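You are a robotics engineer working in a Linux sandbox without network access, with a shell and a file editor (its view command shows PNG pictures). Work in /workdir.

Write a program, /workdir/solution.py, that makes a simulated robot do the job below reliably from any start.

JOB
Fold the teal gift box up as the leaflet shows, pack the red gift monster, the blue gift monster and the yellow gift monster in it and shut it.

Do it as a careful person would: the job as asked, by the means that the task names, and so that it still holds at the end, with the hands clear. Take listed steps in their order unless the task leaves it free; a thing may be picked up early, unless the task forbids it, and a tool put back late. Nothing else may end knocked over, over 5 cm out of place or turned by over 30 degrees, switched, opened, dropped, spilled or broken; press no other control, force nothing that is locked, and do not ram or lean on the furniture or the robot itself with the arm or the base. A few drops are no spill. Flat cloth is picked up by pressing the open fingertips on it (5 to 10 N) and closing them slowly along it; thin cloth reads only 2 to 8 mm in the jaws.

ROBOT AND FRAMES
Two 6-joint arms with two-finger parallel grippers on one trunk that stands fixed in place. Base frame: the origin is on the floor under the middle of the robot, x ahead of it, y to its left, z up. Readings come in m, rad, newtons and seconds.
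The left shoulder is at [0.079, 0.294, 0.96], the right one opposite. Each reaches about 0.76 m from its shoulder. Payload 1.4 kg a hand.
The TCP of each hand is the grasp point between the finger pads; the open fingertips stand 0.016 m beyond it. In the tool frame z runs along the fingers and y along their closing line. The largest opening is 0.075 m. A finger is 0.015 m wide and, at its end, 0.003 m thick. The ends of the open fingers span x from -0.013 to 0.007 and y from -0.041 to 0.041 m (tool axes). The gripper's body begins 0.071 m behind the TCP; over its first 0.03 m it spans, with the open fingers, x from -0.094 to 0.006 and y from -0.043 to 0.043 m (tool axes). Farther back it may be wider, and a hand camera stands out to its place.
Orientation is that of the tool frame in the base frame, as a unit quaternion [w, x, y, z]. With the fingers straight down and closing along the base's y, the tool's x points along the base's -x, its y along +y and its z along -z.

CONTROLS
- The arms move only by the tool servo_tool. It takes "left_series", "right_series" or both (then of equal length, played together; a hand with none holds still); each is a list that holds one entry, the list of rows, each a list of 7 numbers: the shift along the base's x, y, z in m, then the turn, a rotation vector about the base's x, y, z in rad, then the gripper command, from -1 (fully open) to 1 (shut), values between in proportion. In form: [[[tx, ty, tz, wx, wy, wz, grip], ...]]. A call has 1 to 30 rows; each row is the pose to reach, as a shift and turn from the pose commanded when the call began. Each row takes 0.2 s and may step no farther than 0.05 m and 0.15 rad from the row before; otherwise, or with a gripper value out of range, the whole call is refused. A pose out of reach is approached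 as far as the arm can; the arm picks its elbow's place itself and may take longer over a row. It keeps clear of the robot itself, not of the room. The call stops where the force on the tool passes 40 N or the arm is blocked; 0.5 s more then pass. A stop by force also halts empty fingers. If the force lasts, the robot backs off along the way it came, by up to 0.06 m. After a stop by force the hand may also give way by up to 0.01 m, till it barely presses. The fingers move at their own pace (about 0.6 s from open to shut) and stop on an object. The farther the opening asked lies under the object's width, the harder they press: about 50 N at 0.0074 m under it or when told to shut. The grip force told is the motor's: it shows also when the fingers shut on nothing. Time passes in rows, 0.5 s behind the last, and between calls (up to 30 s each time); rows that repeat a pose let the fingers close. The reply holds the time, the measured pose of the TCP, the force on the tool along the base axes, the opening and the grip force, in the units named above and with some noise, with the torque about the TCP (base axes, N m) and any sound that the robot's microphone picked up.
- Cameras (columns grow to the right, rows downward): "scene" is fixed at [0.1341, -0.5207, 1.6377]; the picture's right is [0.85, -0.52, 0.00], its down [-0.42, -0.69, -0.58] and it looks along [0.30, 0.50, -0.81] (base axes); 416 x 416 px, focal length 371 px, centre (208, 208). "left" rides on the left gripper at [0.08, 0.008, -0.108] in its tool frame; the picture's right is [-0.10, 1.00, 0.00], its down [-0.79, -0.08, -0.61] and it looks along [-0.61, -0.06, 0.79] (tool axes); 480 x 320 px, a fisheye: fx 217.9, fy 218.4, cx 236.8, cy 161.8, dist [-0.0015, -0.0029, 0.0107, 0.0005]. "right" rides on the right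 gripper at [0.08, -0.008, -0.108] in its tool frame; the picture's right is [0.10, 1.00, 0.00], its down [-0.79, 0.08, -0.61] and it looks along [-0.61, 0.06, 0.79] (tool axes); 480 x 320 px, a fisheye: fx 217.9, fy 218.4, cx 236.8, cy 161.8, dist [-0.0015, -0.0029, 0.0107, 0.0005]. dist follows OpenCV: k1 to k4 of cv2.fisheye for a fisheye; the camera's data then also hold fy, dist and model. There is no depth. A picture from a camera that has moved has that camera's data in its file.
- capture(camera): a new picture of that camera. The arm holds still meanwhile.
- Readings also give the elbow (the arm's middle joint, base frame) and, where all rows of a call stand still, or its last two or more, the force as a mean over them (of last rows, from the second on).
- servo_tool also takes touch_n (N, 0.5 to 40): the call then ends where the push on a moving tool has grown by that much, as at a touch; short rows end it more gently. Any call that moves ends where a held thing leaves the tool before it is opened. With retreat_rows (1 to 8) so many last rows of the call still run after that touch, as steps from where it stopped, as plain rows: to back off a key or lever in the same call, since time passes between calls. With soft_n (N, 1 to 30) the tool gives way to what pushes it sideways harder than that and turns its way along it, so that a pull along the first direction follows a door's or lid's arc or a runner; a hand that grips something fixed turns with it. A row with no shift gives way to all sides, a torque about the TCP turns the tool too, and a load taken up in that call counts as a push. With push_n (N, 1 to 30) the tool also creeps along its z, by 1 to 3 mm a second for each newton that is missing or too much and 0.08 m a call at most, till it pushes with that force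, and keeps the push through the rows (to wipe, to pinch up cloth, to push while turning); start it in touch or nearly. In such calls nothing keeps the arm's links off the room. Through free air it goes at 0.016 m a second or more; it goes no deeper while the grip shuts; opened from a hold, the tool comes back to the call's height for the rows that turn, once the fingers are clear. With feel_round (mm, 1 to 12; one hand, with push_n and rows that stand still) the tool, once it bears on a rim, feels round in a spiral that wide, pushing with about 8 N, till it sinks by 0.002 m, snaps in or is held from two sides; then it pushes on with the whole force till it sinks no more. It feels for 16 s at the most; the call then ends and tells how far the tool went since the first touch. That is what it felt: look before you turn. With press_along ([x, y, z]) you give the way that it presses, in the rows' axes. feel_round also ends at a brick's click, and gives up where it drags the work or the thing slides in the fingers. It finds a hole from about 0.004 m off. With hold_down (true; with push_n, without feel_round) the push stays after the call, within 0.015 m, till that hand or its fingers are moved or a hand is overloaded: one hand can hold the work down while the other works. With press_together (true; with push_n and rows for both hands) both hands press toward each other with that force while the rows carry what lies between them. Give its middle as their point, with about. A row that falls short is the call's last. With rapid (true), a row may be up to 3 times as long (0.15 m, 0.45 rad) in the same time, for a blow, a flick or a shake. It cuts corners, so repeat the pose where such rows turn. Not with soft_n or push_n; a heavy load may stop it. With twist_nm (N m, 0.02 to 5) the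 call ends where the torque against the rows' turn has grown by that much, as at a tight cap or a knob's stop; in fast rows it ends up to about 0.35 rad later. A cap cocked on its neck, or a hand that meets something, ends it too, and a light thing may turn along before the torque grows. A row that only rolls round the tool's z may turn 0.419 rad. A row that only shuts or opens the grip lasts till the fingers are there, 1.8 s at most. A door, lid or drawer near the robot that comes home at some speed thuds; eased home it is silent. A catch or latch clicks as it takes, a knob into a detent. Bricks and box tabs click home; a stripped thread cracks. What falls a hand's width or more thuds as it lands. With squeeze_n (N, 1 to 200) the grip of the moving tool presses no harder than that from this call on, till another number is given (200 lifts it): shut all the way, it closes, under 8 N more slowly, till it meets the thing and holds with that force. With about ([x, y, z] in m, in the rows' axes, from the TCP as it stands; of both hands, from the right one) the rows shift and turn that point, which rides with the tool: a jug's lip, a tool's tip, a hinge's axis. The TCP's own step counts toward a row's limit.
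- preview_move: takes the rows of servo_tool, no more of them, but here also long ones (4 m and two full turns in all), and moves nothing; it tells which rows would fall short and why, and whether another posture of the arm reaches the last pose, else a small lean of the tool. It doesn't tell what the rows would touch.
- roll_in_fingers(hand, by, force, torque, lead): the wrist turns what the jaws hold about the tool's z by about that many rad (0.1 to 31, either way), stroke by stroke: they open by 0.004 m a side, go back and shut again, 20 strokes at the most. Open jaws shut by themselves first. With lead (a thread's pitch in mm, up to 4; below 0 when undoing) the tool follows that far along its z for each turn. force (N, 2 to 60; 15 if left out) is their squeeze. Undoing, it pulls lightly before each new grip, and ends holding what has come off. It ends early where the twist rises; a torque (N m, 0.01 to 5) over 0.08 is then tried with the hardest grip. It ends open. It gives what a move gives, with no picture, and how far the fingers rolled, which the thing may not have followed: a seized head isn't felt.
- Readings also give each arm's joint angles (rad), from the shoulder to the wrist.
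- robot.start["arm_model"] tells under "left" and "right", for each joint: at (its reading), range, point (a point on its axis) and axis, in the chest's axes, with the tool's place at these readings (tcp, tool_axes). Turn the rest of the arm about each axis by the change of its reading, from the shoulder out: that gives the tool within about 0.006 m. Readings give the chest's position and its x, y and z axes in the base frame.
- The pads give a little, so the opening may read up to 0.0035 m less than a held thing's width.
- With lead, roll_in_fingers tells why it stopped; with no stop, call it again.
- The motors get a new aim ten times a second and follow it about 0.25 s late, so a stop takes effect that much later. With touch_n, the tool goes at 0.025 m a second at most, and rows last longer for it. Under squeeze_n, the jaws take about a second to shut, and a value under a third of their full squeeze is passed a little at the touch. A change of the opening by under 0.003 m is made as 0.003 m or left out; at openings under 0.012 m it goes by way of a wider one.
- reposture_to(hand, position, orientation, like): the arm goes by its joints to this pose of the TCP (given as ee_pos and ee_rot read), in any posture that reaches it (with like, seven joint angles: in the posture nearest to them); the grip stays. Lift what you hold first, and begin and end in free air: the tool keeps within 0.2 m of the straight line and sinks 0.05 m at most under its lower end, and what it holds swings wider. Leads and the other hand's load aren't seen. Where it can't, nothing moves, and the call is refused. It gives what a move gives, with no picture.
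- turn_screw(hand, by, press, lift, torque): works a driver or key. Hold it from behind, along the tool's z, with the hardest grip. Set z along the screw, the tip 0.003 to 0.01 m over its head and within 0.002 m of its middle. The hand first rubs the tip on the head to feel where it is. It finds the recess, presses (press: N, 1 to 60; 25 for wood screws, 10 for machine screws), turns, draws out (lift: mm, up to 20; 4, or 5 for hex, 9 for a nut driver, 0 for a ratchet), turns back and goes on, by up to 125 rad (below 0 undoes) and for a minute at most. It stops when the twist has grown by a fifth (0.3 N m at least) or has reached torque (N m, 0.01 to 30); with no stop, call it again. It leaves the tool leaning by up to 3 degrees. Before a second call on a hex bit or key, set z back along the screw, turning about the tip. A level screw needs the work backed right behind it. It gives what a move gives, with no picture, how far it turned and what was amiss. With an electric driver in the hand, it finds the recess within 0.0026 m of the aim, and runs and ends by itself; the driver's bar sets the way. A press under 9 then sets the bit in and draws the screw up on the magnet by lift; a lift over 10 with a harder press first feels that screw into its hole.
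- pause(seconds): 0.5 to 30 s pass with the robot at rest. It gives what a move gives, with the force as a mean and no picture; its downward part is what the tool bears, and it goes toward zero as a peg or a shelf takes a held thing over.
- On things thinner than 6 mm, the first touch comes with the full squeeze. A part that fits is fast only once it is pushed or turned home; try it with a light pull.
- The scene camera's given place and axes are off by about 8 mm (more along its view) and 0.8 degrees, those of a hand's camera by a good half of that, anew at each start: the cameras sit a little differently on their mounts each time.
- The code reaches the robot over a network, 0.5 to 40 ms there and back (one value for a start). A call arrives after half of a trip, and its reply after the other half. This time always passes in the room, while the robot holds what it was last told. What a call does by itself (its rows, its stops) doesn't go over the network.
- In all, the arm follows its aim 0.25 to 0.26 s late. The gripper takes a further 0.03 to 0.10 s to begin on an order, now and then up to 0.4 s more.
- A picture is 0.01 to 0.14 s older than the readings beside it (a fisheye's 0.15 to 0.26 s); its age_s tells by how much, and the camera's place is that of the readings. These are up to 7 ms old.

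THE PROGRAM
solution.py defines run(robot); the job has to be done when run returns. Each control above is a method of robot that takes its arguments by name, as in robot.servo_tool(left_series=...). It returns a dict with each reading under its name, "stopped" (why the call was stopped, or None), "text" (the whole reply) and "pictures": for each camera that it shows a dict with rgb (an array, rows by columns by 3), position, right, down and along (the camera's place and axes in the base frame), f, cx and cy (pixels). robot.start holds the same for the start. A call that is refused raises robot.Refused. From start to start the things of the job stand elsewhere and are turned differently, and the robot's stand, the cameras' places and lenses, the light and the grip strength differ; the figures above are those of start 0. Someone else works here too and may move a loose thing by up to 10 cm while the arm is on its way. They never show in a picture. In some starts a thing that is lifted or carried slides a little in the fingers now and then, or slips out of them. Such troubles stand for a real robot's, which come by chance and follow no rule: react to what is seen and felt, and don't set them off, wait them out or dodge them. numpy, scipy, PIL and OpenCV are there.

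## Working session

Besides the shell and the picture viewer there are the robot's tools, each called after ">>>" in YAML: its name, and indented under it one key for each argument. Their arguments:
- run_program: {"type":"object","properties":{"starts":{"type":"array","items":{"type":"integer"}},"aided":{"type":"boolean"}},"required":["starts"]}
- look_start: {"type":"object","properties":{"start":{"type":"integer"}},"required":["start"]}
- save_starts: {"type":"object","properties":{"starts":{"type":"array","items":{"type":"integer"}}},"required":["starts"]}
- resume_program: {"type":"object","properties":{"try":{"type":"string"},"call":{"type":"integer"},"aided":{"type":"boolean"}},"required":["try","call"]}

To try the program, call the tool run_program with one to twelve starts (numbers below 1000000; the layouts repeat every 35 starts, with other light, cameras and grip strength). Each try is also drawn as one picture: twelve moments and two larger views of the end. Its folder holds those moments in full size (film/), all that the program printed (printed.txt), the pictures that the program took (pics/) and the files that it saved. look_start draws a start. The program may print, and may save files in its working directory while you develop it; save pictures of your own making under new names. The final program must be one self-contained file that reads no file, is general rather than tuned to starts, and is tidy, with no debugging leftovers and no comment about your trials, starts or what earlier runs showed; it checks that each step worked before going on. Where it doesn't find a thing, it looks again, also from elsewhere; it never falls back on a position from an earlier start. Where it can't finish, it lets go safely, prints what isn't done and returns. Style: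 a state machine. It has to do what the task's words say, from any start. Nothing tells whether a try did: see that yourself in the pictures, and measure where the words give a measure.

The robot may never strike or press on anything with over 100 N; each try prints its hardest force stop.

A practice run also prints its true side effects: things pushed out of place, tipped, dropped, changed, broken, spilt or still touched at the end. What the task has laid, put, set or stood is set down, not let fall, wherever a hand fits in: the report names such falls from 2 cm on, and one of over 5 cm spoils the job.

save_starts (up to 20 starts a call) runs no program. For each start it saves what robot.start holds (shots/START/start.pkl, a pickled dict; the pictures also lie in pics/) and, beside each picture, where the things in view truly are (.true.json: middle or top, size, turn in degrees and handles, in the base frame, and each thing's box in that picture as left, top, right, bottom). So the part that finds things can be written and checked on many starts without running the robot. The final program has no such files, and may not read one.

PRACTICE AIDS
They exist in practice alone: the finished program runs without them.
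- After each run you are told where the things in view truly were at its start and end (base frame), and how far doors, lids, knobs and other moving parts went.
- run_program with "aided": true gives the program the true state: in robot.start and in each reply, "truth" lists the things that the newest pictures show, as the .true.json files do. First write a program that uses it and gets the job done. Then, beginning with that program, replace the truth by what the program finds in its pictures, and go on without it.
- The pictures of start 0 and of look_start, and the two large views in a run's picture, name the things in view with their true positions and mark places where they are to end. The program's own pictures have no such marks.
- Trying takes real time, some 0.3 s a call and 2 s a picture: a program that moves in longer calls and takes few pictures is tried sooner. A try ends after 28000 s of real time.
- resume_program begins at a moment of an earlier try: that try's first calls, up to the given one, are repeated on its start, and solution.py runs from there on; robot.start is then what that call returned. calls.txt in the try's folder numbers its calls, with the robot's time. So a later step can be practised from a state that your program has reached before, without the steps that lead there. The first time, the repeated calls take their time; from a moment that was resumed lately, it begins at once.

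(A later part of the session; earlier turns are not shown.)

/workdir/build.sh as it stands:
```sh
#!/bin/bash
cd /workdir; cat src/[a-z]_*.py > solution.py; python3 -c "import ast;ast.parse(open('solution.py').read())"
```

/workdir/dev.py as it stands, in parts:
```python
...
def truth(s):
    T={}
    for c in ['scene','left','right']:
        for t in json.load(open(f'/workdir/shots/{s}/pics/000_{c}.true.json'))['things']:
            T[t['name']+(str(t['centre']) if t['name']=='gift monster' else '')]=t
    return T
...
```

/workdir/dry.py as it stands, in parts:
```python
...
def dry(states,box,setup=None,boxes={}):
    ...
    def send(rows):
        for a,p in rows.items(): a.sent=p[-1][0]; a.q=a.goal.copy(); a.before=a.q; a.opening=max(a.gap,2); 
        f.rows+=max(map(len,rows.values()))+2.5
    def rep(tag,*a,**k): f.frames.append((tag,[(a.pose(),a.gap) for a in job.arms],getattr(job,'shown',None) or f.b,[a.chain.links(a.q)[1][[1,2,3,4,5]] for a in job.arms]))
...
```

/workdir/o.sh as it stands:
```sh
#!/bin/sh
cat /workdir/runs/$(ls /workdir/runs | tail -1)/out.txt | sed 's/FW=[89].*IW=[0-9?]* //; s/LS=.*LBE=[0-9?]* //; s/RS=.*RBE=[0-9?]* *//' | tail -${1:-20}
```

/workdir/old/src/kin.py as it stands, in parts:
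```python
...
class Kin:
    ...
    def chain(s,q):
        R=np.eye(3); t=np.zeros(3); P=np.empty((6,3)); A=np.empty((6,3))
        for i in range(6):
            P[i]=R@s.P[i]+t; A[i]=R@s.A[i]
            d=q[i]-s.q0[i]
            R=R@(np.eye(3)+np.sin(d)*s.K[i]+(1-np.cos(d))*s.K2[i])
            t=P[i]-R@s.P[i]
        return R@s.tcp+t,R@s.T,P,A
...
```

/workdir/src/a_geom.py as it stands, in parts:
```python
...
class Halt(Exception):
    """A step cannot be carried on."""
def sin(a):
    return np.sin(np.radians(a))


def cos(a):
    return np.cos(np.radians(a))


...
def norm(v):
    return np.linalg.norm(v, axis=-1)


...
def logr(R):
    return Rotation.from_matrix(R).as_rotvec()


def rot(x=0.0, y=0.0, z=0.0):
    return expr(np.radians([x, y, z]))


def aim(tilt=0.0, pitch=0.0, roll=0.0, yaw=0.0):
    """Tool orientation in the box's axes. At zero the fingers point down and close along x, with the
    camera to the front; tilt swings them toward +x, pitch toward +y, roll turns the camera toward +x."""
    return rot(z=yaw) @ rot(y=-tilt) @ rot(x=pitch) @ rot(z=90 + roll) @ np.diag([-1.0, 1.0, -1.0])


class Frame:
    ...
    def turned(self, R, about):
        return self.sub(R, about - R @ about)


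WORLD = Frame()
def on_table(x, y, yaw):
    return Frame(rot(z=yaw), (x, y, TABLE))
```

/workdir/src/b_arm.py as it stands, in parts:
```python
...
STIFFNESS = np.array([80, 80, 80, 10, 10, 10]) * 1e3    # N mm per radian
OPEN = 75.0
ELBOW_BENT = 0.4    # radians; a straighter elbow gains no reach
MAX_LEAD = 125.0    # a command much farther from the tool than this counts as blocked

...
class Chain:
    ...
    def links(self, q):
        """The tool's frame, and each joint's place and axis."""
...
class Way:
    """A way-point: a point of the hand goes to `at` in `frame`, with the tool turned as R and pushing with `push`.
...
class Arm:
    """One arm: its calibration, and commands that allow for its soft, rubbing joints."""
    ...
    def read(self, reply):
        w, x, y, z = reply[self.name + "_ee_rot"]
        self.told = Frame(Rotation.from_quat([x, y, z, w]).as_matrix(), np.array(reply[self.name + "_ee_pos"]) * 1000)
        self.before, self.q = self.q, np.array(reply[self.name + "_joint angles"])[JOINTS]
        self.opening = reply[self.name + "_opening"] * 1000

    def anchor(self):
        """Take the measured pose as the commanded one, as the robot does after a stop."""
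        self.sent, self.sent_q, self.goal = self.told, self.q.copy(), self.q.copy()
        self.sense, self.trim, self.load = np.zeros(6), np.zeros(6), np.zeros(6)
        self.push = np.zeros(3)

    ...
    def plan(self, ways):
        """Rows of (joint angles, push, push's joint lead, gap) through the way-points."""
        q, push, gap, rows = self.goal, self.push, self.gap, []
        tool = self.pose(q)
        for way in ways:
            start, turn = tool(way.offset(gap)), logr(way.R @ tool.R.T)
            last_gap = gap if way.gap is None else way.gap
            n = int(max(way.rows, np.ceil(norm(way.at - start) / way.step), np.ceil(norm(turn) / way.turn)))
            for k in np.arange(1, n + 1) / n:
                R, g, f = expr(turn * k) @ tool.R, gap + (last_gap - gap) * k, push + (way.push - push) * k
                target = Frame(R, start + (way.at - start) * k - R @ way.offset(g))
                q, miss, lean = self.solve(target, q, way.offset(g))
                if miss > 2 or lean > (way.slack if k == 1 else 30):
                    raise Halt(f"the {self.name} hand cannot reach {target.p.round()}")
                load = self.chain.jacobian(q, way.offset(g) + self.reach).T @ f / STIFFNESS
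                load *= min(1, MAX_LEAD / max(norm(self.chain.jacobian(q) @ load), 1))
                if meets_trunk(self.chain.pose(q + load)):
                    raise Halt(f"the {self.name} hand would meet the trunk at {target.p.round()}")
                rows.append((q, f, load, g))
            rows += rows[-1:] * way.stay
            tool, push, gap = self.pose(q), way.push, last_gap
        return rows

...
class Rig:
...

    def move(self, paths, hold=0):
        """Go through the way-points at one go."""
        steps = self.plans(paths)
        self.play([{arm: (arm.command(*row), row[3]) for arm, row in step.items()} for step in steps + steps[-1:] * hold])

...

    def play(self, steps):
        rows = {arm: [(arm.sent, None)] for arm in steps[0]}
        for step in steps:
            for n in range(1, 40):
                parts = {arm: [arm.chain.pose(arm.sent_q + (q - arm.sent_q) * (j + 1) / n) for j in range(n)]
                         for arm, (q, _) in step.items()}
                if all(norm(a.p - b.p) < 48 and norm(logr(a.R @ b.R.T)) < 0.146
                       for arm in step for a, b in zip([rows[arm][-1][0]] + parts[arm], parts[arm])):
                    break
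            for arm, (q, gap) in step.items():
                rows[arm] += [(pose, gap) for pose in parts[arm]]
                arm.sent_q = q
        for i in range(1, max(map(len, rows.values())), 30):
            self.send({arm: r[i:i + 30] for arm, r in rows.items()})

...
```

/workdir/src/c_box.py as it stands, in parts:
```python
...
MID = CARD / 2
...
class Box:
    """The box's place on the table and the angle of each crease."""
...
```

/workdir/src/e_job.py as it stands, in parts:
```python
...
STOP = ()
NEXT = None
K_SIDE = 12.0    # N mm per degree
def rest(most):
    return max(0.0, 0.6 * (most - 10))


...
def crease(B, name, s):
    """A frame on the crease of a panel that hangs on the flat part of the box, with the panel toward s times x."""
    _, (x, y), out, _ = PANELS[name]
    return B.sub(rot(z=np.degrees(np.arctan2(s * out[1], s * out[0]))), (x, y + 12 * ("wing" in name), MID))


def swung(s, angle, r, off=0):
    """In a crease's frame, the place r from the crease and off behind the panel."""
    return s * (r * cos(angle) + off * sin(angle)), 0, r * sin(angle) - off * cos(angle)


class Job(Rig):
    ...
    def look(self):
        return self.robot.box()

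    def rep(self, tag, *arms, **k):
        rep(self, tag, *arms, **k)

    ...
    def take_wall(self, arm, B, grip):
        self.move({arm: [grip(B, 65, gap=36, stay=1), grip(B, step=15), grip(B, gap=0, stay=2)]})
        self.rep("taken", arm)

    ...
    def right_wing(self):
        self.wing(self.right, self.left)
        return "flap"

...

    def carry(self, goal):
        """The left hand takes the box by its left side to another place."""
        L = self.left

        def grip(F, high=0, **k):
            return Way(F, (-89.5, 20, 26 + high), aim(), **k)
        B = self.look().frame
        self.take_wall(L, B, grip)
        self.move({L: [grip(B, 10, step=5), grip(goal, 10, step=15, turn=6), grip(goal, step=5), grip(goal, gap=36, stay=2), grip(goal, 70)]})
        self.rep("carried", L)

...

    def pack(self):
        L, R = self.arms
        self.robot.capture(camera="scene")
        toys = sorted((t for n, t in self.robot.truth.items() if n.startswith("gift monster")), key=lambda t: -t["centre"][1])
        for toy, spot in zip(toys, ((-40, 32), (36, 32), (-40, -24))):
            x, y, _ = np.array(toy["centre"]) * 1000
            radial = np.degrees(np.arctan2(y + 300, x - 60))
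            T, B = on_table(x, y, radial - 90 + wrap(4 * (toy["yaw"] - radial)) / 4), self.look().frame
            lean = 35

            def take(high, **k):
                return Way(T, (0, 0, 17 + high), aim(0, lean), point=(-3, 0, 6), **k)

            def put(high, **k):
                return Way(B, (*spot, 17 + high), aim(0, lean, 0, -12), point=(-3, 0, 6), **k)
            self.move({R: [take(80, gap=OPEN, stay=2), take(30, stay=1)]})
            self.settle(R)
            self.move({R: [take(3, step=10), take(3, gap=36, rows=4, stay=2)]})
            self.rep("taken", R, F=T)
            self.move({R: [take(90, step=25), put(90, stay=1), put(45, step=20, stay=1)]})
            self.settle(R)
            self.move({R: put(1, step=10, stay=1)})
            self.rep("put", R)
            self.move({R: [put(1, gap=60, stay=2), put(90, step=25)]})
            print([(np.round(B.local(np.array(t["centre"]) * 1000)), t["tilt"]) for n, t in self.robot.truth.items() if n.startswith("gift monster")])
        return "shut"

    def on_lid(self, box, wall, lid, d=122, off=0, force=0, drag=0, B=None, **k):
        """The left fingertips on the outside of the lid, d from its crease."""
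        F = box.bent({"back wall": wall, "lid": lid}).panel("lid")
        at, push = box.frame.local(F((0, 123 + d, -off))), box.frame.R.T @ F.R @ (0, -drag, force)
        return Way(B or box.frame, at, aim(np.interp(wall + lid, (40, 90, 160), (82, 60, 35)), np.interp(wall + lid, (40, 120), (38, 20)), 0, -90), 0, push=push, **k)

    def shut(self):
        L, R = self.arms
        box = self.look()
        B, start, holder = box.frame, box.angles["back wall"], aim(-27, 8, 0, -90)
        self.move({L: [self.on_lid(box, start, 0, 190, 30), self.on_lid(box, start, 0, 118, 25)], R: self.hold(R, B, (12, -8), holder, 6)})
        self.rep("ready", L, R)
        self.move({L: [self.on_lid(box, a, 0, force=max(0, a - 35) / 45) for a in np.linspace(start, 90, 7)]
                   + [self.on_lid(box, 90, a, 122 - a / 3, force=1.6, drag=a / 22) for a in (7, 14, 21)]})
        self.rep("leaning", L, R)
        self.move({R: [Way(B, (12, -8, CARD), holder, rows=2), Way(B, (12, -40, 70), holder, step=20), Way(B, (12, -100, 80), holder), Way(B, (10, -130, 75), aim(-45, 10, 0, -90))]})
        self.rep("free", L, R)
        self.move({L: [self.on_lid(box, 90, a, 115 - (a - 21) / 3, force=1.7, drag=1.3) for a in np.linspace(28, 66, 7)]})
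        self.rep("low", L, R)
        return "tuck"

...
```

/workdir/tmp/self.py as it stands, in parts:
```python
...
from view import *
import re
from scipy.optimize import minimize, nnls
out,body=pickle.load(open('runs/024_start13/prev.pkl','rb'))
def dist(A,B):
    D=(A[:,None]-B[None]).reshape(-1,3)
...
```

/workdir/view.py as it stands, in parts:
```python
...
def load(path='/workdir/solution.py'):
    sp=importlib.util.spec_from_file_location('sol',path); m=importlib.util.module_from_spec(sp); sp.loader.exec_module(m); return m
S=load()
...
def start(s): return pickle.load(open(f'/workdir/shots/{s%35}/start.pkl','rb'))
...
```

```bash
cd /workdir && cp src/e_job.py tmp/e_job_058.py && python3 - <<'E'
p='src/b_arm.py'; s=open(p).read()
s=s.replace('''                rows.append((q, f, load, g))''','''                if self.chain.links(q)[1][:, 1].max() > ROOM_LEFT:
                    raise Halt(f"the {self.name} arm would come near the wall at {target.p.round()}")
                rows.append((q, f, load, g))''').replace("OPEN = 75.0\n","OPEN = 75.0\nROOM_LEFT = 555.0    # the joints keep this side of the wall at the table's left end\n")
open(p,'w').write(s)
p='src/e_job.py'; s=open(p).read()
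a=s.index("    def carry(self"); b=s.index("    def pack(self")
s=s[:a]+'''    def back_wall(self):
        """The left hand turns the box to the left and rolls it over onto its back wall."""
        L, R = self.arms
        B, goal = self.look().frame, on_table(390, 110, 0)

        def grip(F, high=0, **k):
            return Way(F, (0, -70, 24 + high), aim(0, 38, 0, -90), **k)

        def rolled(angle, **k):
            way = grip(goal.turned(rot(x=-angle), np.array([0, 74, 0])), **k)
            way.push = np.array([0, 0, -min(2.5, angle / 10)])
            return way
        self.move({R: Way(WORLD, (400, -150, 880), aim(-20, 20, yaw=-90))})
        self.take_wall(L, B, grip)
        self.move({L: [grip(B, 5, step=5), grip(goal, 5, step=15, turn=6), grip(goal, stay=1)]})
        self.rep("carried", L, F=goal)
        self.move({L: [rolled(a) for a in np.linspace(0, 90, 15)[1:]]}, hold=1)
        self.rep("rolled", L, F=goal)
        self.move({L: [rolled(a) for a in np.linspace(90, 0, 13)[1:]] + [grip(goal, gap=40, stay=2), grip(goal, 60)]})
        self.rep("back", L, F=goal)
        return "lid_flap"

    def lid_flap(self):
        L = self.left
        box = self.look()
        B, wall = box.frame, box.angles["back wall"]

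        def edge(lid, angle, r=22, along=0, slant=35, **k):
            hinge = crease(B.turned(rot(x=lid), np.array([0, 74, MID])), "lid flap", -1)
            return Way(hinge, np.add(swung(-1, angle, r), (0, along, 0)), aim(90 - angle, slant), **({"turn": 12} | k))
        self.move({L: [Way(B, (-120, 100, 200), aim(20, 35, 0, -90), OPEN), edge(wall, 10, 30, -120, stay=1), edge(wall, 8, 22, -10, step=20, stay=1)]})
        self.rep("around", L, F=B)
        self.move({L: edge(wall, 5, along=-10, gap=0, rows=4, stay=2)})
        self.rep("edge", L, F=B)
        top = 120
        self.move({L: [edge(wall + (25 - wall) * k, 5 + (top - 5) * k, along=-10) for k in np.linspace(0, 1, 15)[1:]]}, hold=1)
        self.rep("flap in", L, F=B)
        free = rest(top) + 8
        self.move({L: [edge(25 + (wall - 25) * k, top + (free - top) * k, along=-10) for k in np.linspace(0, 1, 6)[1:]]
                   + [edge(wall, free, along=-10, gap=60, rows=3, stay=1), edge(wall, free, 70, -30), Way(B, (-100, 240, 200), aim(50, 35, 0, -90))]})
        self.rep("off", L, F=B)
        return "pack"

'''+s[b:]
s=s.replace('return "flap"','return "back_wall"').replace("NEXT = None","NEXT = 'back_wall'")
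s=s.replace("self.on_lid(box, start, 0, 190, 30), self.on_lid(box, start, 0, 118, 25)","self.on_lid(box, start, 0, 165, -20), self.on_lid(box, start, 0, 160, 28), self.on_lid(box, start, 0, 118, 22)")
open(p,'w').write(s)
E
sh build.sh; cat > tmp/t.py <<'E'
import sys; sys.path.insert(0,'/workdir')
from dry import *
T={'left side':89,'right side':89,'left front ear':90,'right front ear':90,'left back ear':91,'right back ear':91,'front wall':90,'wall top':83,'inner wall':97,'left lid wing':94,'right lid wing':94}
for pose in (392,105,-4),(430,170,0):
    b=S.Box(340,130,-90,T); c=S.Box(*pose,T|{'lid flap':62,'back wall':38})
    def setup(j): j.robot.truth={f'gift monster{i}':dict(centre=[.573+.02*i,-.158-.078*i,.76],yaw=-166,tilt=0) for i in range(3)}
    f=dry(['back_wall','lid_flap','pack','shut','tuck'],b,setup,{'lid_flap':c})
    print(sorted(f.close)[:3], sorted(f.tray)[:12:2])
E
python3 tmp/t.py | grep -v '^\[(array'
```

```text
shut after put the left arm would come near the wall at [401. 374. 849.]
time 76 closest (107, 4, 0, 'rolled') tray (14, 'right', 6, 'put') table (50, 'right', 6, 'put')
[(107, 4, 0, 'rolled'), (107, 4, 0, 'rolled'), (107, 4, 0, 'rolled')] [(14, 'right', 6, 'put'), (14, 'right', 6, 'put'), (14, 'right', 6, 'put'), (14, 'right', 6, 'taken'), (14, 'right', 6, 'taken'), (18, 'left', 6, 'rolled')]
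lid_flap after back the left arm would come near the wall at [301. 420. 889.]
time 18 closest (107, 4, 0, 'rolled') tray (18, 'left', 6, 'rolled') table (58, 'left', 6, '')
[(107, 4, 0, 'rolled'), (107, 4, 0, 'rolled'), (107, 4, 0, 'rolled')] [(18, 'left', 6, 'rolled'), (18, 'left', 6, 'rolled'), (18, 'left', 6, 'taken'), (21, 'left', 6, 'taken'), (22, 'left', 6, 'taken'), (25, 'left', 6, 'taken')]
```

```bash
cd /workdir && cat > tmp/layouts.py <<'E'
import sys; sys.path.insert(0,'/workdir')
from dev import *
WALL=[745,720,735,700,785,770,750,680,845,830,720,745,705,635,810,645,765,670,820,800,745,800,690,680,645,770,730,820,825,695,710,730,790,720,770]
def layout(s):
    T=truth(s); M=np.array([t['centre'] for k,t in T.items() if t['name']=='gift monster'])*1000
    yaw=[t['yaw'] for t in T.values() if t['name']=='gift monster'][0]; c=M.mean(0)[:2]; a=np.radians(yaw); u=np.array([np.cos(a),np.sin(a)]); v=np.array([-u[1],u[0]])
    b=T['teal gift box']
    return dict(tray=np.array([c+i*55*u+j*125*v for i,j in ((1,1),(1,-1),(-1,-1),(-1,1))]),yaw=yaw,box=(b['centre'][0]*1000,b['centre'][1]*1000,b['yaw']),M=M,wall=WALL[s])
if __name__=='__main__':
  for s in range(35):
    l=layout(s); P=l['tray']; E=np.vstack([np.linspace(P[i],P[i-1],30) for i in range(4)])
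    f=lambda x0: (E[abs(E[:,0]-x0)<110,1].max() if (abs(E[:,0]-x0)<110).any() else -300)+95
    print(s,'wall',l['wall'],'trayL',round(P[:,1].max()),'gap',round(l['wall']-P[:,1].max()),'ymin',[round(f(x)) for x in (360,420,470)],'box',np.round(l['box']).astype(int).tolist(),'far',round(np.hypot(l['M'][:,0]-60,l['M'][:,1]+300).max()))
E
python3 tmp/layouts.py
```

```text
0 wall 745 trayL 5 gap 740 ymin [45, 69, 88] box [521, 232, -28] far 577
1 wall 720 trayL -52 gap 772 ymin [43, 43, 43] box [364, 164, -69] far 391
2 wall 735 trayL -98 gap 833 ymin [-3, -3, -3] box [359, 87, 20] far 342
3 wall 700 trayL -74 gap 774 ymin [21, 21, 21] box [519, 165, 4] far 521
4 wall 785 trayL -61 gap 846 ymin [34, 34, 15] box [492, 143, 66] far 425
5 wall 770 trayL -19 gap 789 ymin [76, 76, 69] box [458, 249, -19] far 496
6 wall 750 trayL -84 gap 834 ymin [11, 11, 11] box [508, 72, -35] far 493
7 wall 680 trayL -49 gap 729 ymin [46, 46, 46] box [507, 162, 2] far 498
8 wall 845 trayL -46 gap 891 ymin [49, 49, 49] box [476, 222, -35] far 515
9 wall 830 trayL 7 gap 823 ymin [102, -15, -117] box [388, 173, -97] far 294
10 wall 720 trayL -128 gap 848 ymin [-60, -47, -35] box [414, 123, -71] far 508
11 wall 745 trayL -59 gap 804 ymin [36, 36, 36] box [390, 139, -80] far 413
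12 wall 705 trayL -41 gap 746 ymin [36, 43, 50] box [449, 199, -65] far 553
13 wall 635 trayL -102 gap 737 ymin [-205, -29, -16] box [441, 59, -70] far 553
14 wall 810 trayL -54 gap 864 ymin [29, 41, 41] box [435, 276, -85] far 463
15 wall 645 trayL -131 gap 776 ymin [-48, -36, -36] box [329, 15, -14] far 430
16 wall 765 trayL -83 gap 848 ymin [8, -10, -23] box [355, 197, -159] far 375
17 wall 670 trayL -63 gap 733 ymin [32, 32, 32] box [428, 101, -87] far 554
18 wall 820 trayL 69 gap 751 ymin [99, 148, 164] box [415, 254, -105] far 573
19 wall 800 trayL 16 gap 784 ymin [63, 83, 99] box [479, 207, 20] far 579
20 wall 745 trayL -95 gap 840 ymin [0, 0, 0] box [460, 110, -117] far 563
21 wall 800 trayL -16 gap 816 ymin [79, 79, 62] box [340, 239, 5] far 465
22 wall 690 trayL -45 gap 735 ymin [50, 25, -11] box [342, 158, 10] far 365
23 wall 680 trayL -86 gap 766 ymin [5, 7, 9] box [439, 131, 6] far 517
24 wall 645 trayL -95 gap 740 ymin [0, 0, 0] box [328, 90, 17] far 409
25 wall 770 trayL -43 gap 813 ymin [52, 52, 52] box [327, 198, 4] far 382
26 wall 730 trayL -67 gap 797 ymin [28, -41, -141] box [387, 177, 72] far 260
27 wall 820 trayL -13 gap 833 ymin [82, 82, 82] box [522, 279, -31] far 518
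28 wall 825 trayL 30 gap 795 ymin [125, 125, 125] box [335, 264, -22] far 491
29 wall 695 trayL -78 gap 773 ymin [17, 17, 17] box [501, 128, -51] far 474
30 wall 710 trayL -149 gap 859 ymin [-62, -58, -56] box [369, 121, -128] far 531
31 wall 730 trayL 13 gap 717 ymin [-205, -16, 37] box [481, 178, -63] far 638
32 wall 790 trayL 57 gap 733 ymin [152, 110, -64] box [437, 214, 10] far 359
33 wall 720 trayL -55 gap 775 ymin [40, 40, 40] box [534, 100, -169] far 339
34 wall 770 trayL -116 gap 886 ymin [-65, -42, -24] box [359, 175, -38] far 515
```

```bash
cd /workdir && sed -i 's/B, goal = self.look().frame, on_table(390, 110, 0)/B, goal = self.look().frame, on_table(400, 50, 0)/' src/e_job.py && sed -i 's/for pose in (392,105,-4),(430,170,0):/for pose in (400,50,-4),:/' tmp/t.py && sh build.sh && python3 tmp/t.py | grep -v '^\[(array'
```

```text
time 99 closest (36, 2, 0, 'bent') tray (10, 'right', 4, 'leaning') table (50, 'left', 4, 'put')
[(36, 2, 0, 'bent'), (39, 2, 0, 'bent'), (41, 2, 0, 'bent')] [(10, 'right', 4, 'leaning'), (10, 'right', 4, 'put'), (10, 'right', 4, 'put'), (10, 'right', 4, 'ready'), (10, 'right', 4, 'ready'), (10, 'right', 4, 'ready')]
```

>>> resume_program:
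  try: "055_start13"
  call: 110
  aided: true

```text
start 13: the program ran to its end; ended at 294 s after 14 calls; force stops 0; side effects: gift tray is still touched; gift red is still touched; picture: runs/059_start13/film.png
truly, at the start (base frame, m): teal gift box middle [0.441, 0.059, 0.741], turned -70.0 degrees; gift monster middle [0.573, -0.158, 0.76], turned -166.0 degrees; teal gift box inside top [0.442, 0.059, 0.743], turned -70.0 degrees; gift monster middle [0.593, -0.237, 0.759], turned -166.0 degrees; gift monster middle [0.613, -0.314, 0.76], turned -166.0 degrees; teal gift box inner wall middle [0.296, 0.005, 0.741], turned to -0.0 degrees (shut 90.0, open 0.0); teal gift box wall top middle [0.322, 0.015, 0.741], turned to -0.0 degrees (shut 90.0, open 0.0); teal gift box left front ear middle [0.308, 0.131, 0.741], turned to -0.0 degrees (shut 90.0, open 0.0); teal gift box front wall middle [0.348, 0.025, 0.741], turned to -0.0 degrees (shut 90.0, open 0.0); teal gift box right front ear middle [0.386, -0.082, 0.741], turned to -0.0 degrees (shut 90.0, open 0.0); teal gift box left side middle [0.401, 0.165, 0.741], turned to 0.0 degrees (shut 90.0, open 0.0); teal gift box right side middle [0.48, -0.048, 0.741], turned to 0.0 degrees (shut 90.0, open 0.0); gift tray middle [0.593, -0.236, 0.745], turned -166.0 degrees; teal gift box left back ear middle [0.494, 0.199, 0.741], turned to 0.0 degrees (shut 90.0, open 0.0); teal gift box back wall middle [0.533, 0.093, 0.741], turned to -0.0 degrees (shut 90.0, open 0.0); teal gift box right back ear middle [0.572, -0.014, 0.741], turned to 0.0 degrees (shut 90.0, open 0.0)
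truly, at the end (base frame, m): teal gift box middle [0.402, 0.044, 0.741], turned -1.0 degrees; gift monster middle [0.577, -0.155, 0.76], turned -167.0 degrees; teal gift box inside top [0.402, 0.046, 0.743], turned -1.0 degrees; gift monster middle [0.593, -0.237, 0.759], turned -166.0 degrees; gift monster middle [0.614, -0.315, 0.76], turned -166.0 degrees; gift tray middle [0.593, -0.236, 0.745], turned -166.0 degrees; teal gift box lid flap middle [0.408, 0.278, 0.858], turned to 60.0 degrees (shut 90.0, open 0.0); teal gift box left lid wing middle [0.323, 0.214, 0.82], turned to 94.2 degrees (shut 90.0, open 0.0); teal gift box lid middle [0.406, 0.219, 0.803], turned to 0.2 degrees (shut 90.0, open 0.0); teal gift box front wall middle [0.4, -0.03, 0.766], turned to 89.5 degrees (shut 90.0, open 0.0); teal gift box right side middle [0.49, 0.042, 0.766], turned to 91.5 degrees (shut 90.0, open 0.0); teal gift box wall top middle [0.4, -0.027, 0.791], turned to 81.0 degrees (shut 90.0, open 0.0); teal gift box inner wall middle [0.4, -0.023, 0.767], turned to 98.1 degrees (shut 90.0, open 0.0); teal gift box right lid wing middle [0.489, 0.21, 0.82], turned to 94.9 degrees (shut 90.0, open 0.0); teal gift box left back ear middle [0.342, 0.116, 0.766], turned to 90.2 degrees (shut 90.0, open 0.0); teal gift box back wall middle [0.404, 0.139, 0.754], turned to 31.0 degrees (shut 90.0, open 0.0)
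truly, parts that move: teal gift box inner wall turns from 90 (shut) to 0 (open) degrees: -0 at the start, -0 to 98.1 on the way, 98.1 at the end; teal gift box wall top turns from 90 (shut) to 0 (open) degrees: -0 at the start, -0 to 82.9 on the way, 81 at the end; teal gift box left front ear turns from 90 (shut) to 0 (open) degrees: -0 at the start, -0 to -0 on the way, -0 at the end; teal gift box front wall turns from 90 (shut) to 0 (open) degrees: -0 at the start, -0 to 90.4 on the way, 89.5 at the end; teal gift box right front ear turns from 90 (shut) to 0 (open) degrees: -0 at the start, -0 to -0 on the way, -0 at the end; teal gift box left side turns from 90 (shut) to 0 (open) degrees: 0 at the start, 0 to 90.4 on the way, 90.4 at the end; teal gift box right side turns from 90 (shut) to 0 (open) degrees: 0 at the start, 0 to 91.5 on the way, 91.5 at the end; teal gift box left back ear turns from 90 (shut) to 0 (open) degrees: 0 at the start, 0 to 91.3 on the way, 90.2 at the end
```

```bash
cd /workdir && ./o.sh 50 | sed 's/LLW=9.?* RLW=9.?*//; s/array//g'
```

```text
resume (0.0, '/workdir/runs/055_start13/ck_110_250.70.pkl')
drift [np.float64(0.0), np.float64(0.0)]
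== back_wall after call 110 t=250.7
112 taken: L tip(-1 -71 24) err(-1 -3 0) F(1 1 -2) g8.6 | box [335 128 742] -91 t0 
113 carried: L tip(2 -72 26) err(2 -2 2) F(-2 1 2) g8.6 | box [407  51 743] -1 t1 
114 rolled: L tip(6 98 145) err(6 0 1) F(-2 2 -2) g8.6 | box [408 129 816] -2 t82 BW=81 
115 back: L tip(8 -74 90) err(8 -4 6) F(-2 1 2) g39.9 | box [404  44 741] -1 t0 BW=30 
== lid_flap after call 115 t=271.2
116 around: L tip(-9 254 107) err(1 1 -2) F(-0 -0 -0) g74.6 | box [404  44 741] -1 t0 BW=30 
117 edge: L tip(-9 253 107) err(1 -1 -1) F(-1 1 1) g2.0 | box [403  42 742] -1 t0 BW=32 LF=3 
118 flap in: L tip(-9 224 89) err(1 -1 -4) F(-1 -1 2) g2.0 | box [402  38 746] -2 t3 BW=27 LID=2 LF=118 
119 off: L tip(-101 242 195) err(-1 2 -4) F(-1 1 3) g60.1 | box [402  44 741] -1 t0 BW=31 LF=60 
== pack after call 119 t=286.6
   ODD 120 None {'taken': ''}
   ODD 124 stopped in row 10 (right hand): the held thing left the tool; the commanded pose is now the measured one {'stopped in row 10 (right hand)': 'the held thing left the tool; the commanded pose is now the measured one'}
   raise Halt(f"the move was cut short ({trouble})")
<run_path>.Halt: the move was cut short (stopped in row 10 (right hand): the held thing left the tool; the commanded pose is now the measured one)

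124 box [402  44 741] -1 t0 BW=31 LF=60 
```

```bash
cd /workdir && cat > tmp/last.py <<'E'
import sys; sys.path.insert(0,'/workdir')
from view import *
import glob
run=sorted(glob.glob('runs/*'))[-1]
log=pickle.load(open(run+'/log.pkl','rb')); st=start(13); arms=[S.Arm(n,st) for n in ('left','right')]
for l in log[-int(sys.argv[1]):]:
  for a in arms:
    if a.name[0] in sys.argv[2]:
        a.read(l['r']); a.offset=l['arms'][a.name]['offset']; a.reach=l['arms'][a.name]['reach']
        print(l['n'],a.name,'tip',a.pose()((0,0,16)).round(),'goal',a.pose(l['arms'][a.name]['goal'])((0,0,16)).round(),'open',round(a.opening,1),l['r'][a.name+'_finger_force'],l['r'][a.name+'_wrist_force'])
E
python3 tmp/last.py 4 r; python3 -c "
import cv2
im=cv2.imread('/workdir/runs/059_start13/film.png'); cv2.imwrite('/workdir/tmp/a.png',im[600:])"
```

```text
121 right tip [ 571. -160.  767.] goal [ 576. -157.  777.] open 74.9 0.0 [0.0, -0.6, 0.6]
122 right tip [ 577. -156.  775.] goal [ 576. -157.  777.] open 74.9 0.0 [2.6, -0.1, -1.1]
123 right tip [ 578. -155.  779.] goal [ 576. -157.  777.] open 74.9 0.1 [3.8, 1.1, -1.7]
124 right tip [ 573. -158.  747.] goal [ 576. -157.  750.] open 36.6 3.2 [-0.4, -0.6, 1.3]
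```

View /workdir/tmp/a.png

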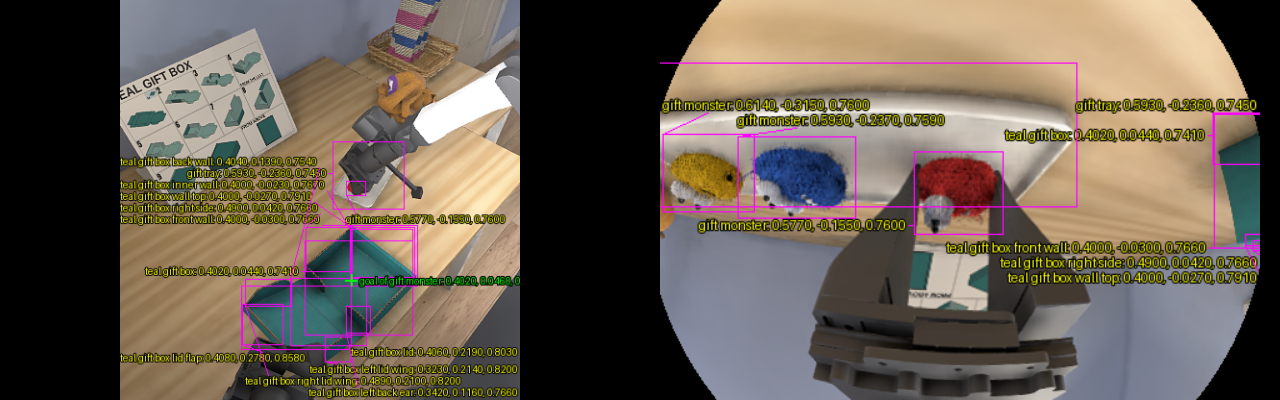

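```bash
cd /workdir && python3 - <<'E'
p='src/b_arm.py'; s=open(p).read()
a=s.index("    def play(self")
s=s[:a]+'''    def play(self, steps, laden=False):
        """Send rows of joint angles and gaps. Unless `laden`, it is no matter if something leaves the jaws."""
        while steps:
            steps = self.in_short_rows(steps)
            done = self.send(steps[:30])
            stop = self.reply["stopped"] or next((key for key in self.reply if " hand " in key), None)
            if stop and (laden or "left the tool" not in stop):
                for arm in steps[0]:
                    arm.anchor()
                raise Halt(f"the move was cut short ({stop})")
            steps = steps[done:]

    @staticmethod
    def in_short_rows(steps):
        rows, last = [], {arm: (arm.sent_q, arm.sent) for arm in steps[0]}
        for step in steps:
            for n in range(1, 60):
                parts = {arm: np.linspace(last[arm][0], q, n + 1)[1:] for arm, (q, _) in step.items()}
                poses = {arm: [last[arm][1]] + [arm.chain.pose(q) for q in part] for arm, part in parts.items()}
                if all(norm(a.p - b.p) < 48 and norm(logr(a.R @ b.R.T)) < 0.146 for p in poses.values() for a, b in zip(p, p[1:])):
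                    break
            rows += [{arm: (parts[arm][i], step[arm][1]) for arm in step} for i in range(n)]
            last = {arm: (parts[arm][-1], poses[arm][-1]) for arm in step}
        return rows

    def send(self, rows):
        """One call of the robot; gives the number of rows that it got through."""
        def entry(arm, q, gap):
            pose = arm.chain.pose(q)
            return [*((pose.p - arm.sent.p) / 1000).tolist(), *logr(pose.R @ arm.sent.R.T).tolist(), float(np.clip(1 - 2 * gap / OPEN, -1, 1))]
        self.reply = self.robot.servo_tool(**{arm.name + "_series": [[entry(arm, *row[arm]) for row in rows]] for arm in rows[0]})
        for arm in self.arms:
            arm.read(self.reply)
        stop = re.search(r"row (\\d+)", self.reply["stopped"] or "")
        for arm, (q, _) in rows[-1].items():
            arm.sent_q, arm.sent = (arm.q.copy(), arm.told) if stop else (q, arm.chain.pose(q))
        return max(1, int(stop[1]) - 1) if stop else len(rows)
'''
s=s.replace('''    def move(self, paths, hold=0):''','''    def move(self, paths, hold=0, laden=False):''').replace("for step in steps + steps[-1:] * hold])","for step in steps + steps[-1:] * hold], laden)")
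open(p,'w').write(s)
p='src/a_geom.py'; s=open(p).read(); s=s.replace("import cv2\n","import re\n\nimport cv2\n",1); open(p,'w').write(s)
p='src/e_job.py'; s=open(p).read()
s=s.replace("take(3, step=10), take(3, gap=36, rows=4, stay=2)","take(6, step=10), take(6, gap=26, stay=4)").replace("put(1, step=10, stay=1)","put(4, step=10, stay=1)").replace("put(1, gap=60, stay=2)","put(4, gap=56, stay=2)")
s=s.replace("NEXT = 'back_wall'","NEXT = None").replace('''self.rep("taken", R, F=T)''','''self.rep(f"taken {self.reply['right_finger_force']}", R, F=T)''')
open(p,'w').write(s)
p='dry.py'; s=open(p).read()
s=s.replace('''        for a,p in rows.items(): a.sent=p[-1][0]; a.q=a.goal.copy(); a.before=a.q; a.opening=max(a.gap,2); 
        f.rows+=max(map(len,rows.values()))+2.5''','''        for a,p in rows[-1].items(): a.sent_q=p[0]; a.sent=a.chain.pose(p[0]); a.q=a.goal.copy(); a.before=a.q; a.opening=max(a.gap,2); 
        f.rows+=len(rows)+2.5; job.reply=f.start|dict(stopped=None); return len(rows)''')
open(p,'w').write(s)
E
sh build.sh && python3 tmp/t.py | grep -v '^\[(array'; grep -n "stopped" runs/059_start13/printed.txt | head -3; python3 -c "
import pickle; l=pickle.load(open('/workdir/runs/059_start13/log.pkl','rb'))[-1]; print(l['r']['stopped']); print(l['r']['text'][:300])"
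```

```text
time 98 closest (36, 2, 0, 'bent') tray (10, 'right', 4, 'leaning') table (50, 'left', 4, 'put')
[(36, 2, 0, 'bent'), (39, 2, 0, 'bent'), (41, 2, 0, 'bent')] [(10, 'right', 4, 'leaning'), (10, 'right', 4, 'put'), (10, 'right', 4, 'put'), (10, 'right', 4, 'ready'), (10, 'right', 4, 'ready'), (10, 'right', 4, 'ready')]
stopped in row 10 (right hand): the held thing left the tool; the commanded pose is now the measured one
time: 294.5
left_ee_pos: [0.3013, 0.2896, 0.9488]
left_ee_rot: [0.267, -0.113, 0.865, -0.41]
left_wrist_force: [0.6, 0.3, -0.9]
left_mean force: [-1.03, -2.59, -0.66]
left_wrist_torque: [0.0, 0.0, -0.01]
left_opening: 0.0601
left_finger_force: 0.0
left_joint angles: [-0.557, -0.199, 0.0, 2.398, 0.70
```

>>> resume_program:
  try: "059_start13"
  call: 119
  aided: true

```text
start 13: the program ran to its end; ended at 367 s after 39 calls; force stops 0; side effects: none; picture: runs/060_start13/film.png
truly, at the start (base frame, m): teal gift box middle [0.441, 0.059, 0.741], turned -70.0 degrees; gift monster middle [0.573, -0.158, 0.76], turned -166.0 degrees; teal gift box inside top [0.442, 0.059, 0.743], turned -70.0 degrees; gift monster middle [0.593, -0.237, 0.759], turned -166.0 degrees; gift monster middle [0.613, -0.314, 0.76], turned -166.0 degrees; teal gift box inner wall middle [0.296, 0.005, 0.741], turned to -0.0 degrees (shut 90.0, open 0.0); teal gift box wall top middle [0.322, 0.015, 0.741], turned to -0.0 degrees (shut 90.0, open 0.0); teal gift box left front ear middle [0.308, 0.131, 0.741], turned to -0.0 degrees (shut 90.0, open 0.0); teal gift box front wall middle [0.348, 0.025, 0.741], turned to -0.0 degrees (shut 90.0, open 0.0); teal gift box right front ear middle [0.386, -0.082, 0.741], turned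 to -0.0 degrees (shut 90.0, open 0.0); teal gift box left side middle [0.401, 0.165, 0.741], turned to 0.0 degrees (shut 90.0, open 0.0); teal gift box right side middle [0.48, -0.048, 0.741], turned to 0.0 degrees (shut 90.0, open 0.0); gift tray middle [0.593, -0.236, 0.745], turned -166.0 degrees; teal gift box left back ear middle [0.494, 0.199, 0.741], turned to 0.0 degrees (shut 90.0, open 0.0); teal gift box back wall middle [0.533, 0.093, 0.741], turned to -0.0 degrees (shut 90.0, open 0.0); teal gift box right back ear middle [0.572, -0.014, 0.741], turned to 0.0 degrees (shut 90.0, open 0.0)
truly, at the end (base frame, m): teal gift box middle [0.391, 0.035, 0.741], turned -11.0 degrees; gift monster middle [0.358, 0.077, 0.759], turned -111.0 degrees; teal gift box inside top [0.392, 0.036, 0.743], turned -11.0 degrees; gift monster middle [0.424, 0.067, 0.758], turned -118.0 degrees; gift monster middle [0.339, 0.009, 0.759], turned -121.0 degrees; teal gift box wall top middle [0.377, -0.035, 0.791], turned to 80.9 degrees (shut 90.0, open 0.0); teal gift box front wall middle [0.377, -0.038, 0.766], turned to 89.5 degrees (shut 90.0, open 0.0); teal gift box inner wall middle [0.378, -0.031, 0.767], turned to 98.2 degrees (shut 90.0, open 0.0); teal gift box left side middle [0.304, 0.052, 0.766], turned to 88.7 degrees (shut 90.0, open 0.0); teal gift box right side middle [0.478, 0.017, 0.766], turned to 91.4 degrees (shut 90.0, open 0.0); teal gift box left back ear middle [0.344, 0.116, 0.767], turned to 90.1 degrees (shut 90.0, open 0.0); teal gift box right back ear middle [0.465, 0.092, 0.765], turned to 90.4 degrees (shut 90.0, open 0.0); teal gift box back wall middle [0.411, 0.131, 0.747], turned to 11.9 degrees (shut 90.0, open 0.0); teal gift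 box lid middle [0.429, 0.221, 0.763], turned to -2.5 degrees (shut 90.0, open 0.0); teal gift box left lid wing middle [0.347, 0.237, 0.782], turned to 94.1 degrees (shut 90.0, open 0.0); teal gift box right lid wing middle [0.51, 0.205, 0.782], turned to 94.8 degrees (shut 90.0, open 0.0)
truly, parts that move: teal gift box inner wall turns from 90 (shut) to 0 (open) degrees: -0 at the start, -0 to 98.2 on the way, 98.2 at the end; teal gift box wall top turns from 90 (shut) to 0 (open) degrees: -0 at the start, -0 to 82.9 on the way, 80.9 at the end; teal gift box left front ear turns from 90 (shut) to 0 (open) degrees: -0 at the start, -0 to -0 on the way, -0 at the end; teal gift box front wall turns from 90 (shut) to 0 (open) degrees: -0 at the start, -0 to 90.4 on the way, 89.5 at the end; teal gift box right front ear turns from 90 (shut) to 0 (open) degrees: -0 at the start, -0 to -0 on the way, -0 at the end; teal gift box left side turns from 90 (shut) to 0 (open) degrees: 0 at the start, 0 to 90.4 on the way, 88.7 at the end; teal gift box right side turns from 90 (shut) to 0 (open) degrees: 0 at the start, 0 to 91.5 on the way, 91.4 at the end; teal gift box left back ear turns from 90 (shut) to 0 (open) degrees: 0 at the start, 0 to 91.3 on the way, 90.1 at the end
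```

```bash
cd /workdir && ./o.sh 50 | sed 's/LLW=9.?* RLW=9.?*//; s/array//g'
```

```text
resume (0.0, '/workdir/runs/059_start13/ck_119_286.60.pkl')
drift [np.float64(0.0), np.float64(0.0)]
== pack after call 119 t=286.6
   ODD 120 None {'taken': ''}
124 taken 12.1: R tip(3 -4 7) err(3 -7 -6) F(-0 -1 2) g27.4 | box [402  44 741] -1 t0 BW=31 LF=60 
128 put: R tip(-40 30 8) err(-1 -4 -3) F(0 0 0) g27.4 | box [402  45 741] -1 t0 BW=31 LF=60 
[(([-46.,  35.,  19.]), 2), (([ 196., -278.,   19.]), 3), (([ 217., -354.,   20.]), 3)]
133 taken 13.0: R tip(1 -3 6) err(1 -6 -7) F(-0 -1 1) g28.1 | box [394  43 741] -5 t0 BW=29 LF=60 
137 put: R tip(31 35 8) err(-6 0 -3) F(-0 -1 2) g28.1 | box [394  43 741] -4 t0 BW=29 LF=60 
[(([-35.,  34.,  19.]), 2), (([31., 38., 18.]), 3), (([ 249., -337.,   20.]), 3)]
142 taken 12.1: R tip(-0 4 11) err(-0 1 -2) F(0 0 0) g27.4 | box [400  43 741] -4 t0 BW=29 LF=60 
146 put: R tip(-43 -23 13) err(0 1 2) F(1 1 -2) g27.7 | box [404  46 741] -4 t0 BW=29 LF=60 
[(([-41.,  37.,  19.]), 2), (([25., 38., 18.]), 3), (([-46., -29.,  19.]), 3)]
== shut after call 147 t=342.2
148 ready: L tip(-13 241 56) err(0 0 -4) F(-2 -0 -2) g0.0 R tip(12 -0 2) err(-4 -3 -1) F(0 0 -6) g0.0 | box [393  35 741] -11 t0 BW=5 LID=-4 LF=59 
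149 leaning: L tip(-4 42 153) err(-5 -2 -5) F(0 -1 -2) g0.0 R tip(12 -0 2) err(-4 -3 -1) F(0 0 -7) g0.0 | box [393  35 741] -11 t0 BW=11 LID=-3 LF=59? 
150 free: L tip(-4 43 151) err(-5 -1 -8) F(0 -1 -0) g0.0 R tip(16 -123 69) err(-6 -4 -6) F(0 -0 1) g0.0 | box [393  35 741] -11 t0 BW=11 LID=-3 LF=59? 
151 low: L tip(-2 1 81) err(-6 8 -11) F(1 -1 -2) g0.0 R tip(15 -123 70) err(-7 -3 -5) F(0 0 0) g0.0 | box [393  35 741] -11 t0 BW=11 LID=-3 LF=59? 
== tuck after call 151 t=354.8
152 bent: L tip(-6 -5 80) err(-6 10 -13) F(0 -2 -2) g0.0 R tip(12 -55 79) err(2 7 5) F(0 1 -0) g0.0 | box [393  35 741] -11 t0 BW=11 LID=-3 LF=59? 
153 in: L tip(-8 -9 58) err(-7 12 -14) F(0 -1 -2) g0.0 R tip(14 -53 68) err(4 8 7) F(-0 1 -1) g0.0 | box [393  35 741] -11 t0 BW=11 LID=-3 LF=59? 
154 off: L tip(-9 -9 56) err(-9 12 -16) F(0 -1 -1) g0.0 R tip(11 -110 67) err(1 -0 -3) F(-1 -1 0) g0.0 | box [393  35 741] -11 t0 BW=11 LID=-3 LF=59? 
155 press 5: L tip(-17 -15 30) err(-17 10 -22) F(-0 -1 -1) g0.0 | box [393  35 741] -11 t0 BW=12 LID=-3 LF=59? 
156 press 9: L tip(-24 -14 19) err(-24 10 -32) F(-1 -1 -2) g0.0 | box [392  34 741] -11 t0 BW=12 LID=-2 LF=59? 
157 press 14: L tip(-39 -10 6) err(-39 15 -45) F(-1 -0 -2) g0.0 | box [391  35 741] -11 t0 BW=12 LID=-2 LF=59? 
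158 clear: L tip(4 -23 141) err(1 2 -1) F(-1 1 3) g0.0 | box [391  35 741] -11 t0 BW=12 LID=-2 LF=59? 
== END None after call 158 t=366.7 box [391  35 741] -11 t0 BW=12 LID=-2 LF=59? 
```

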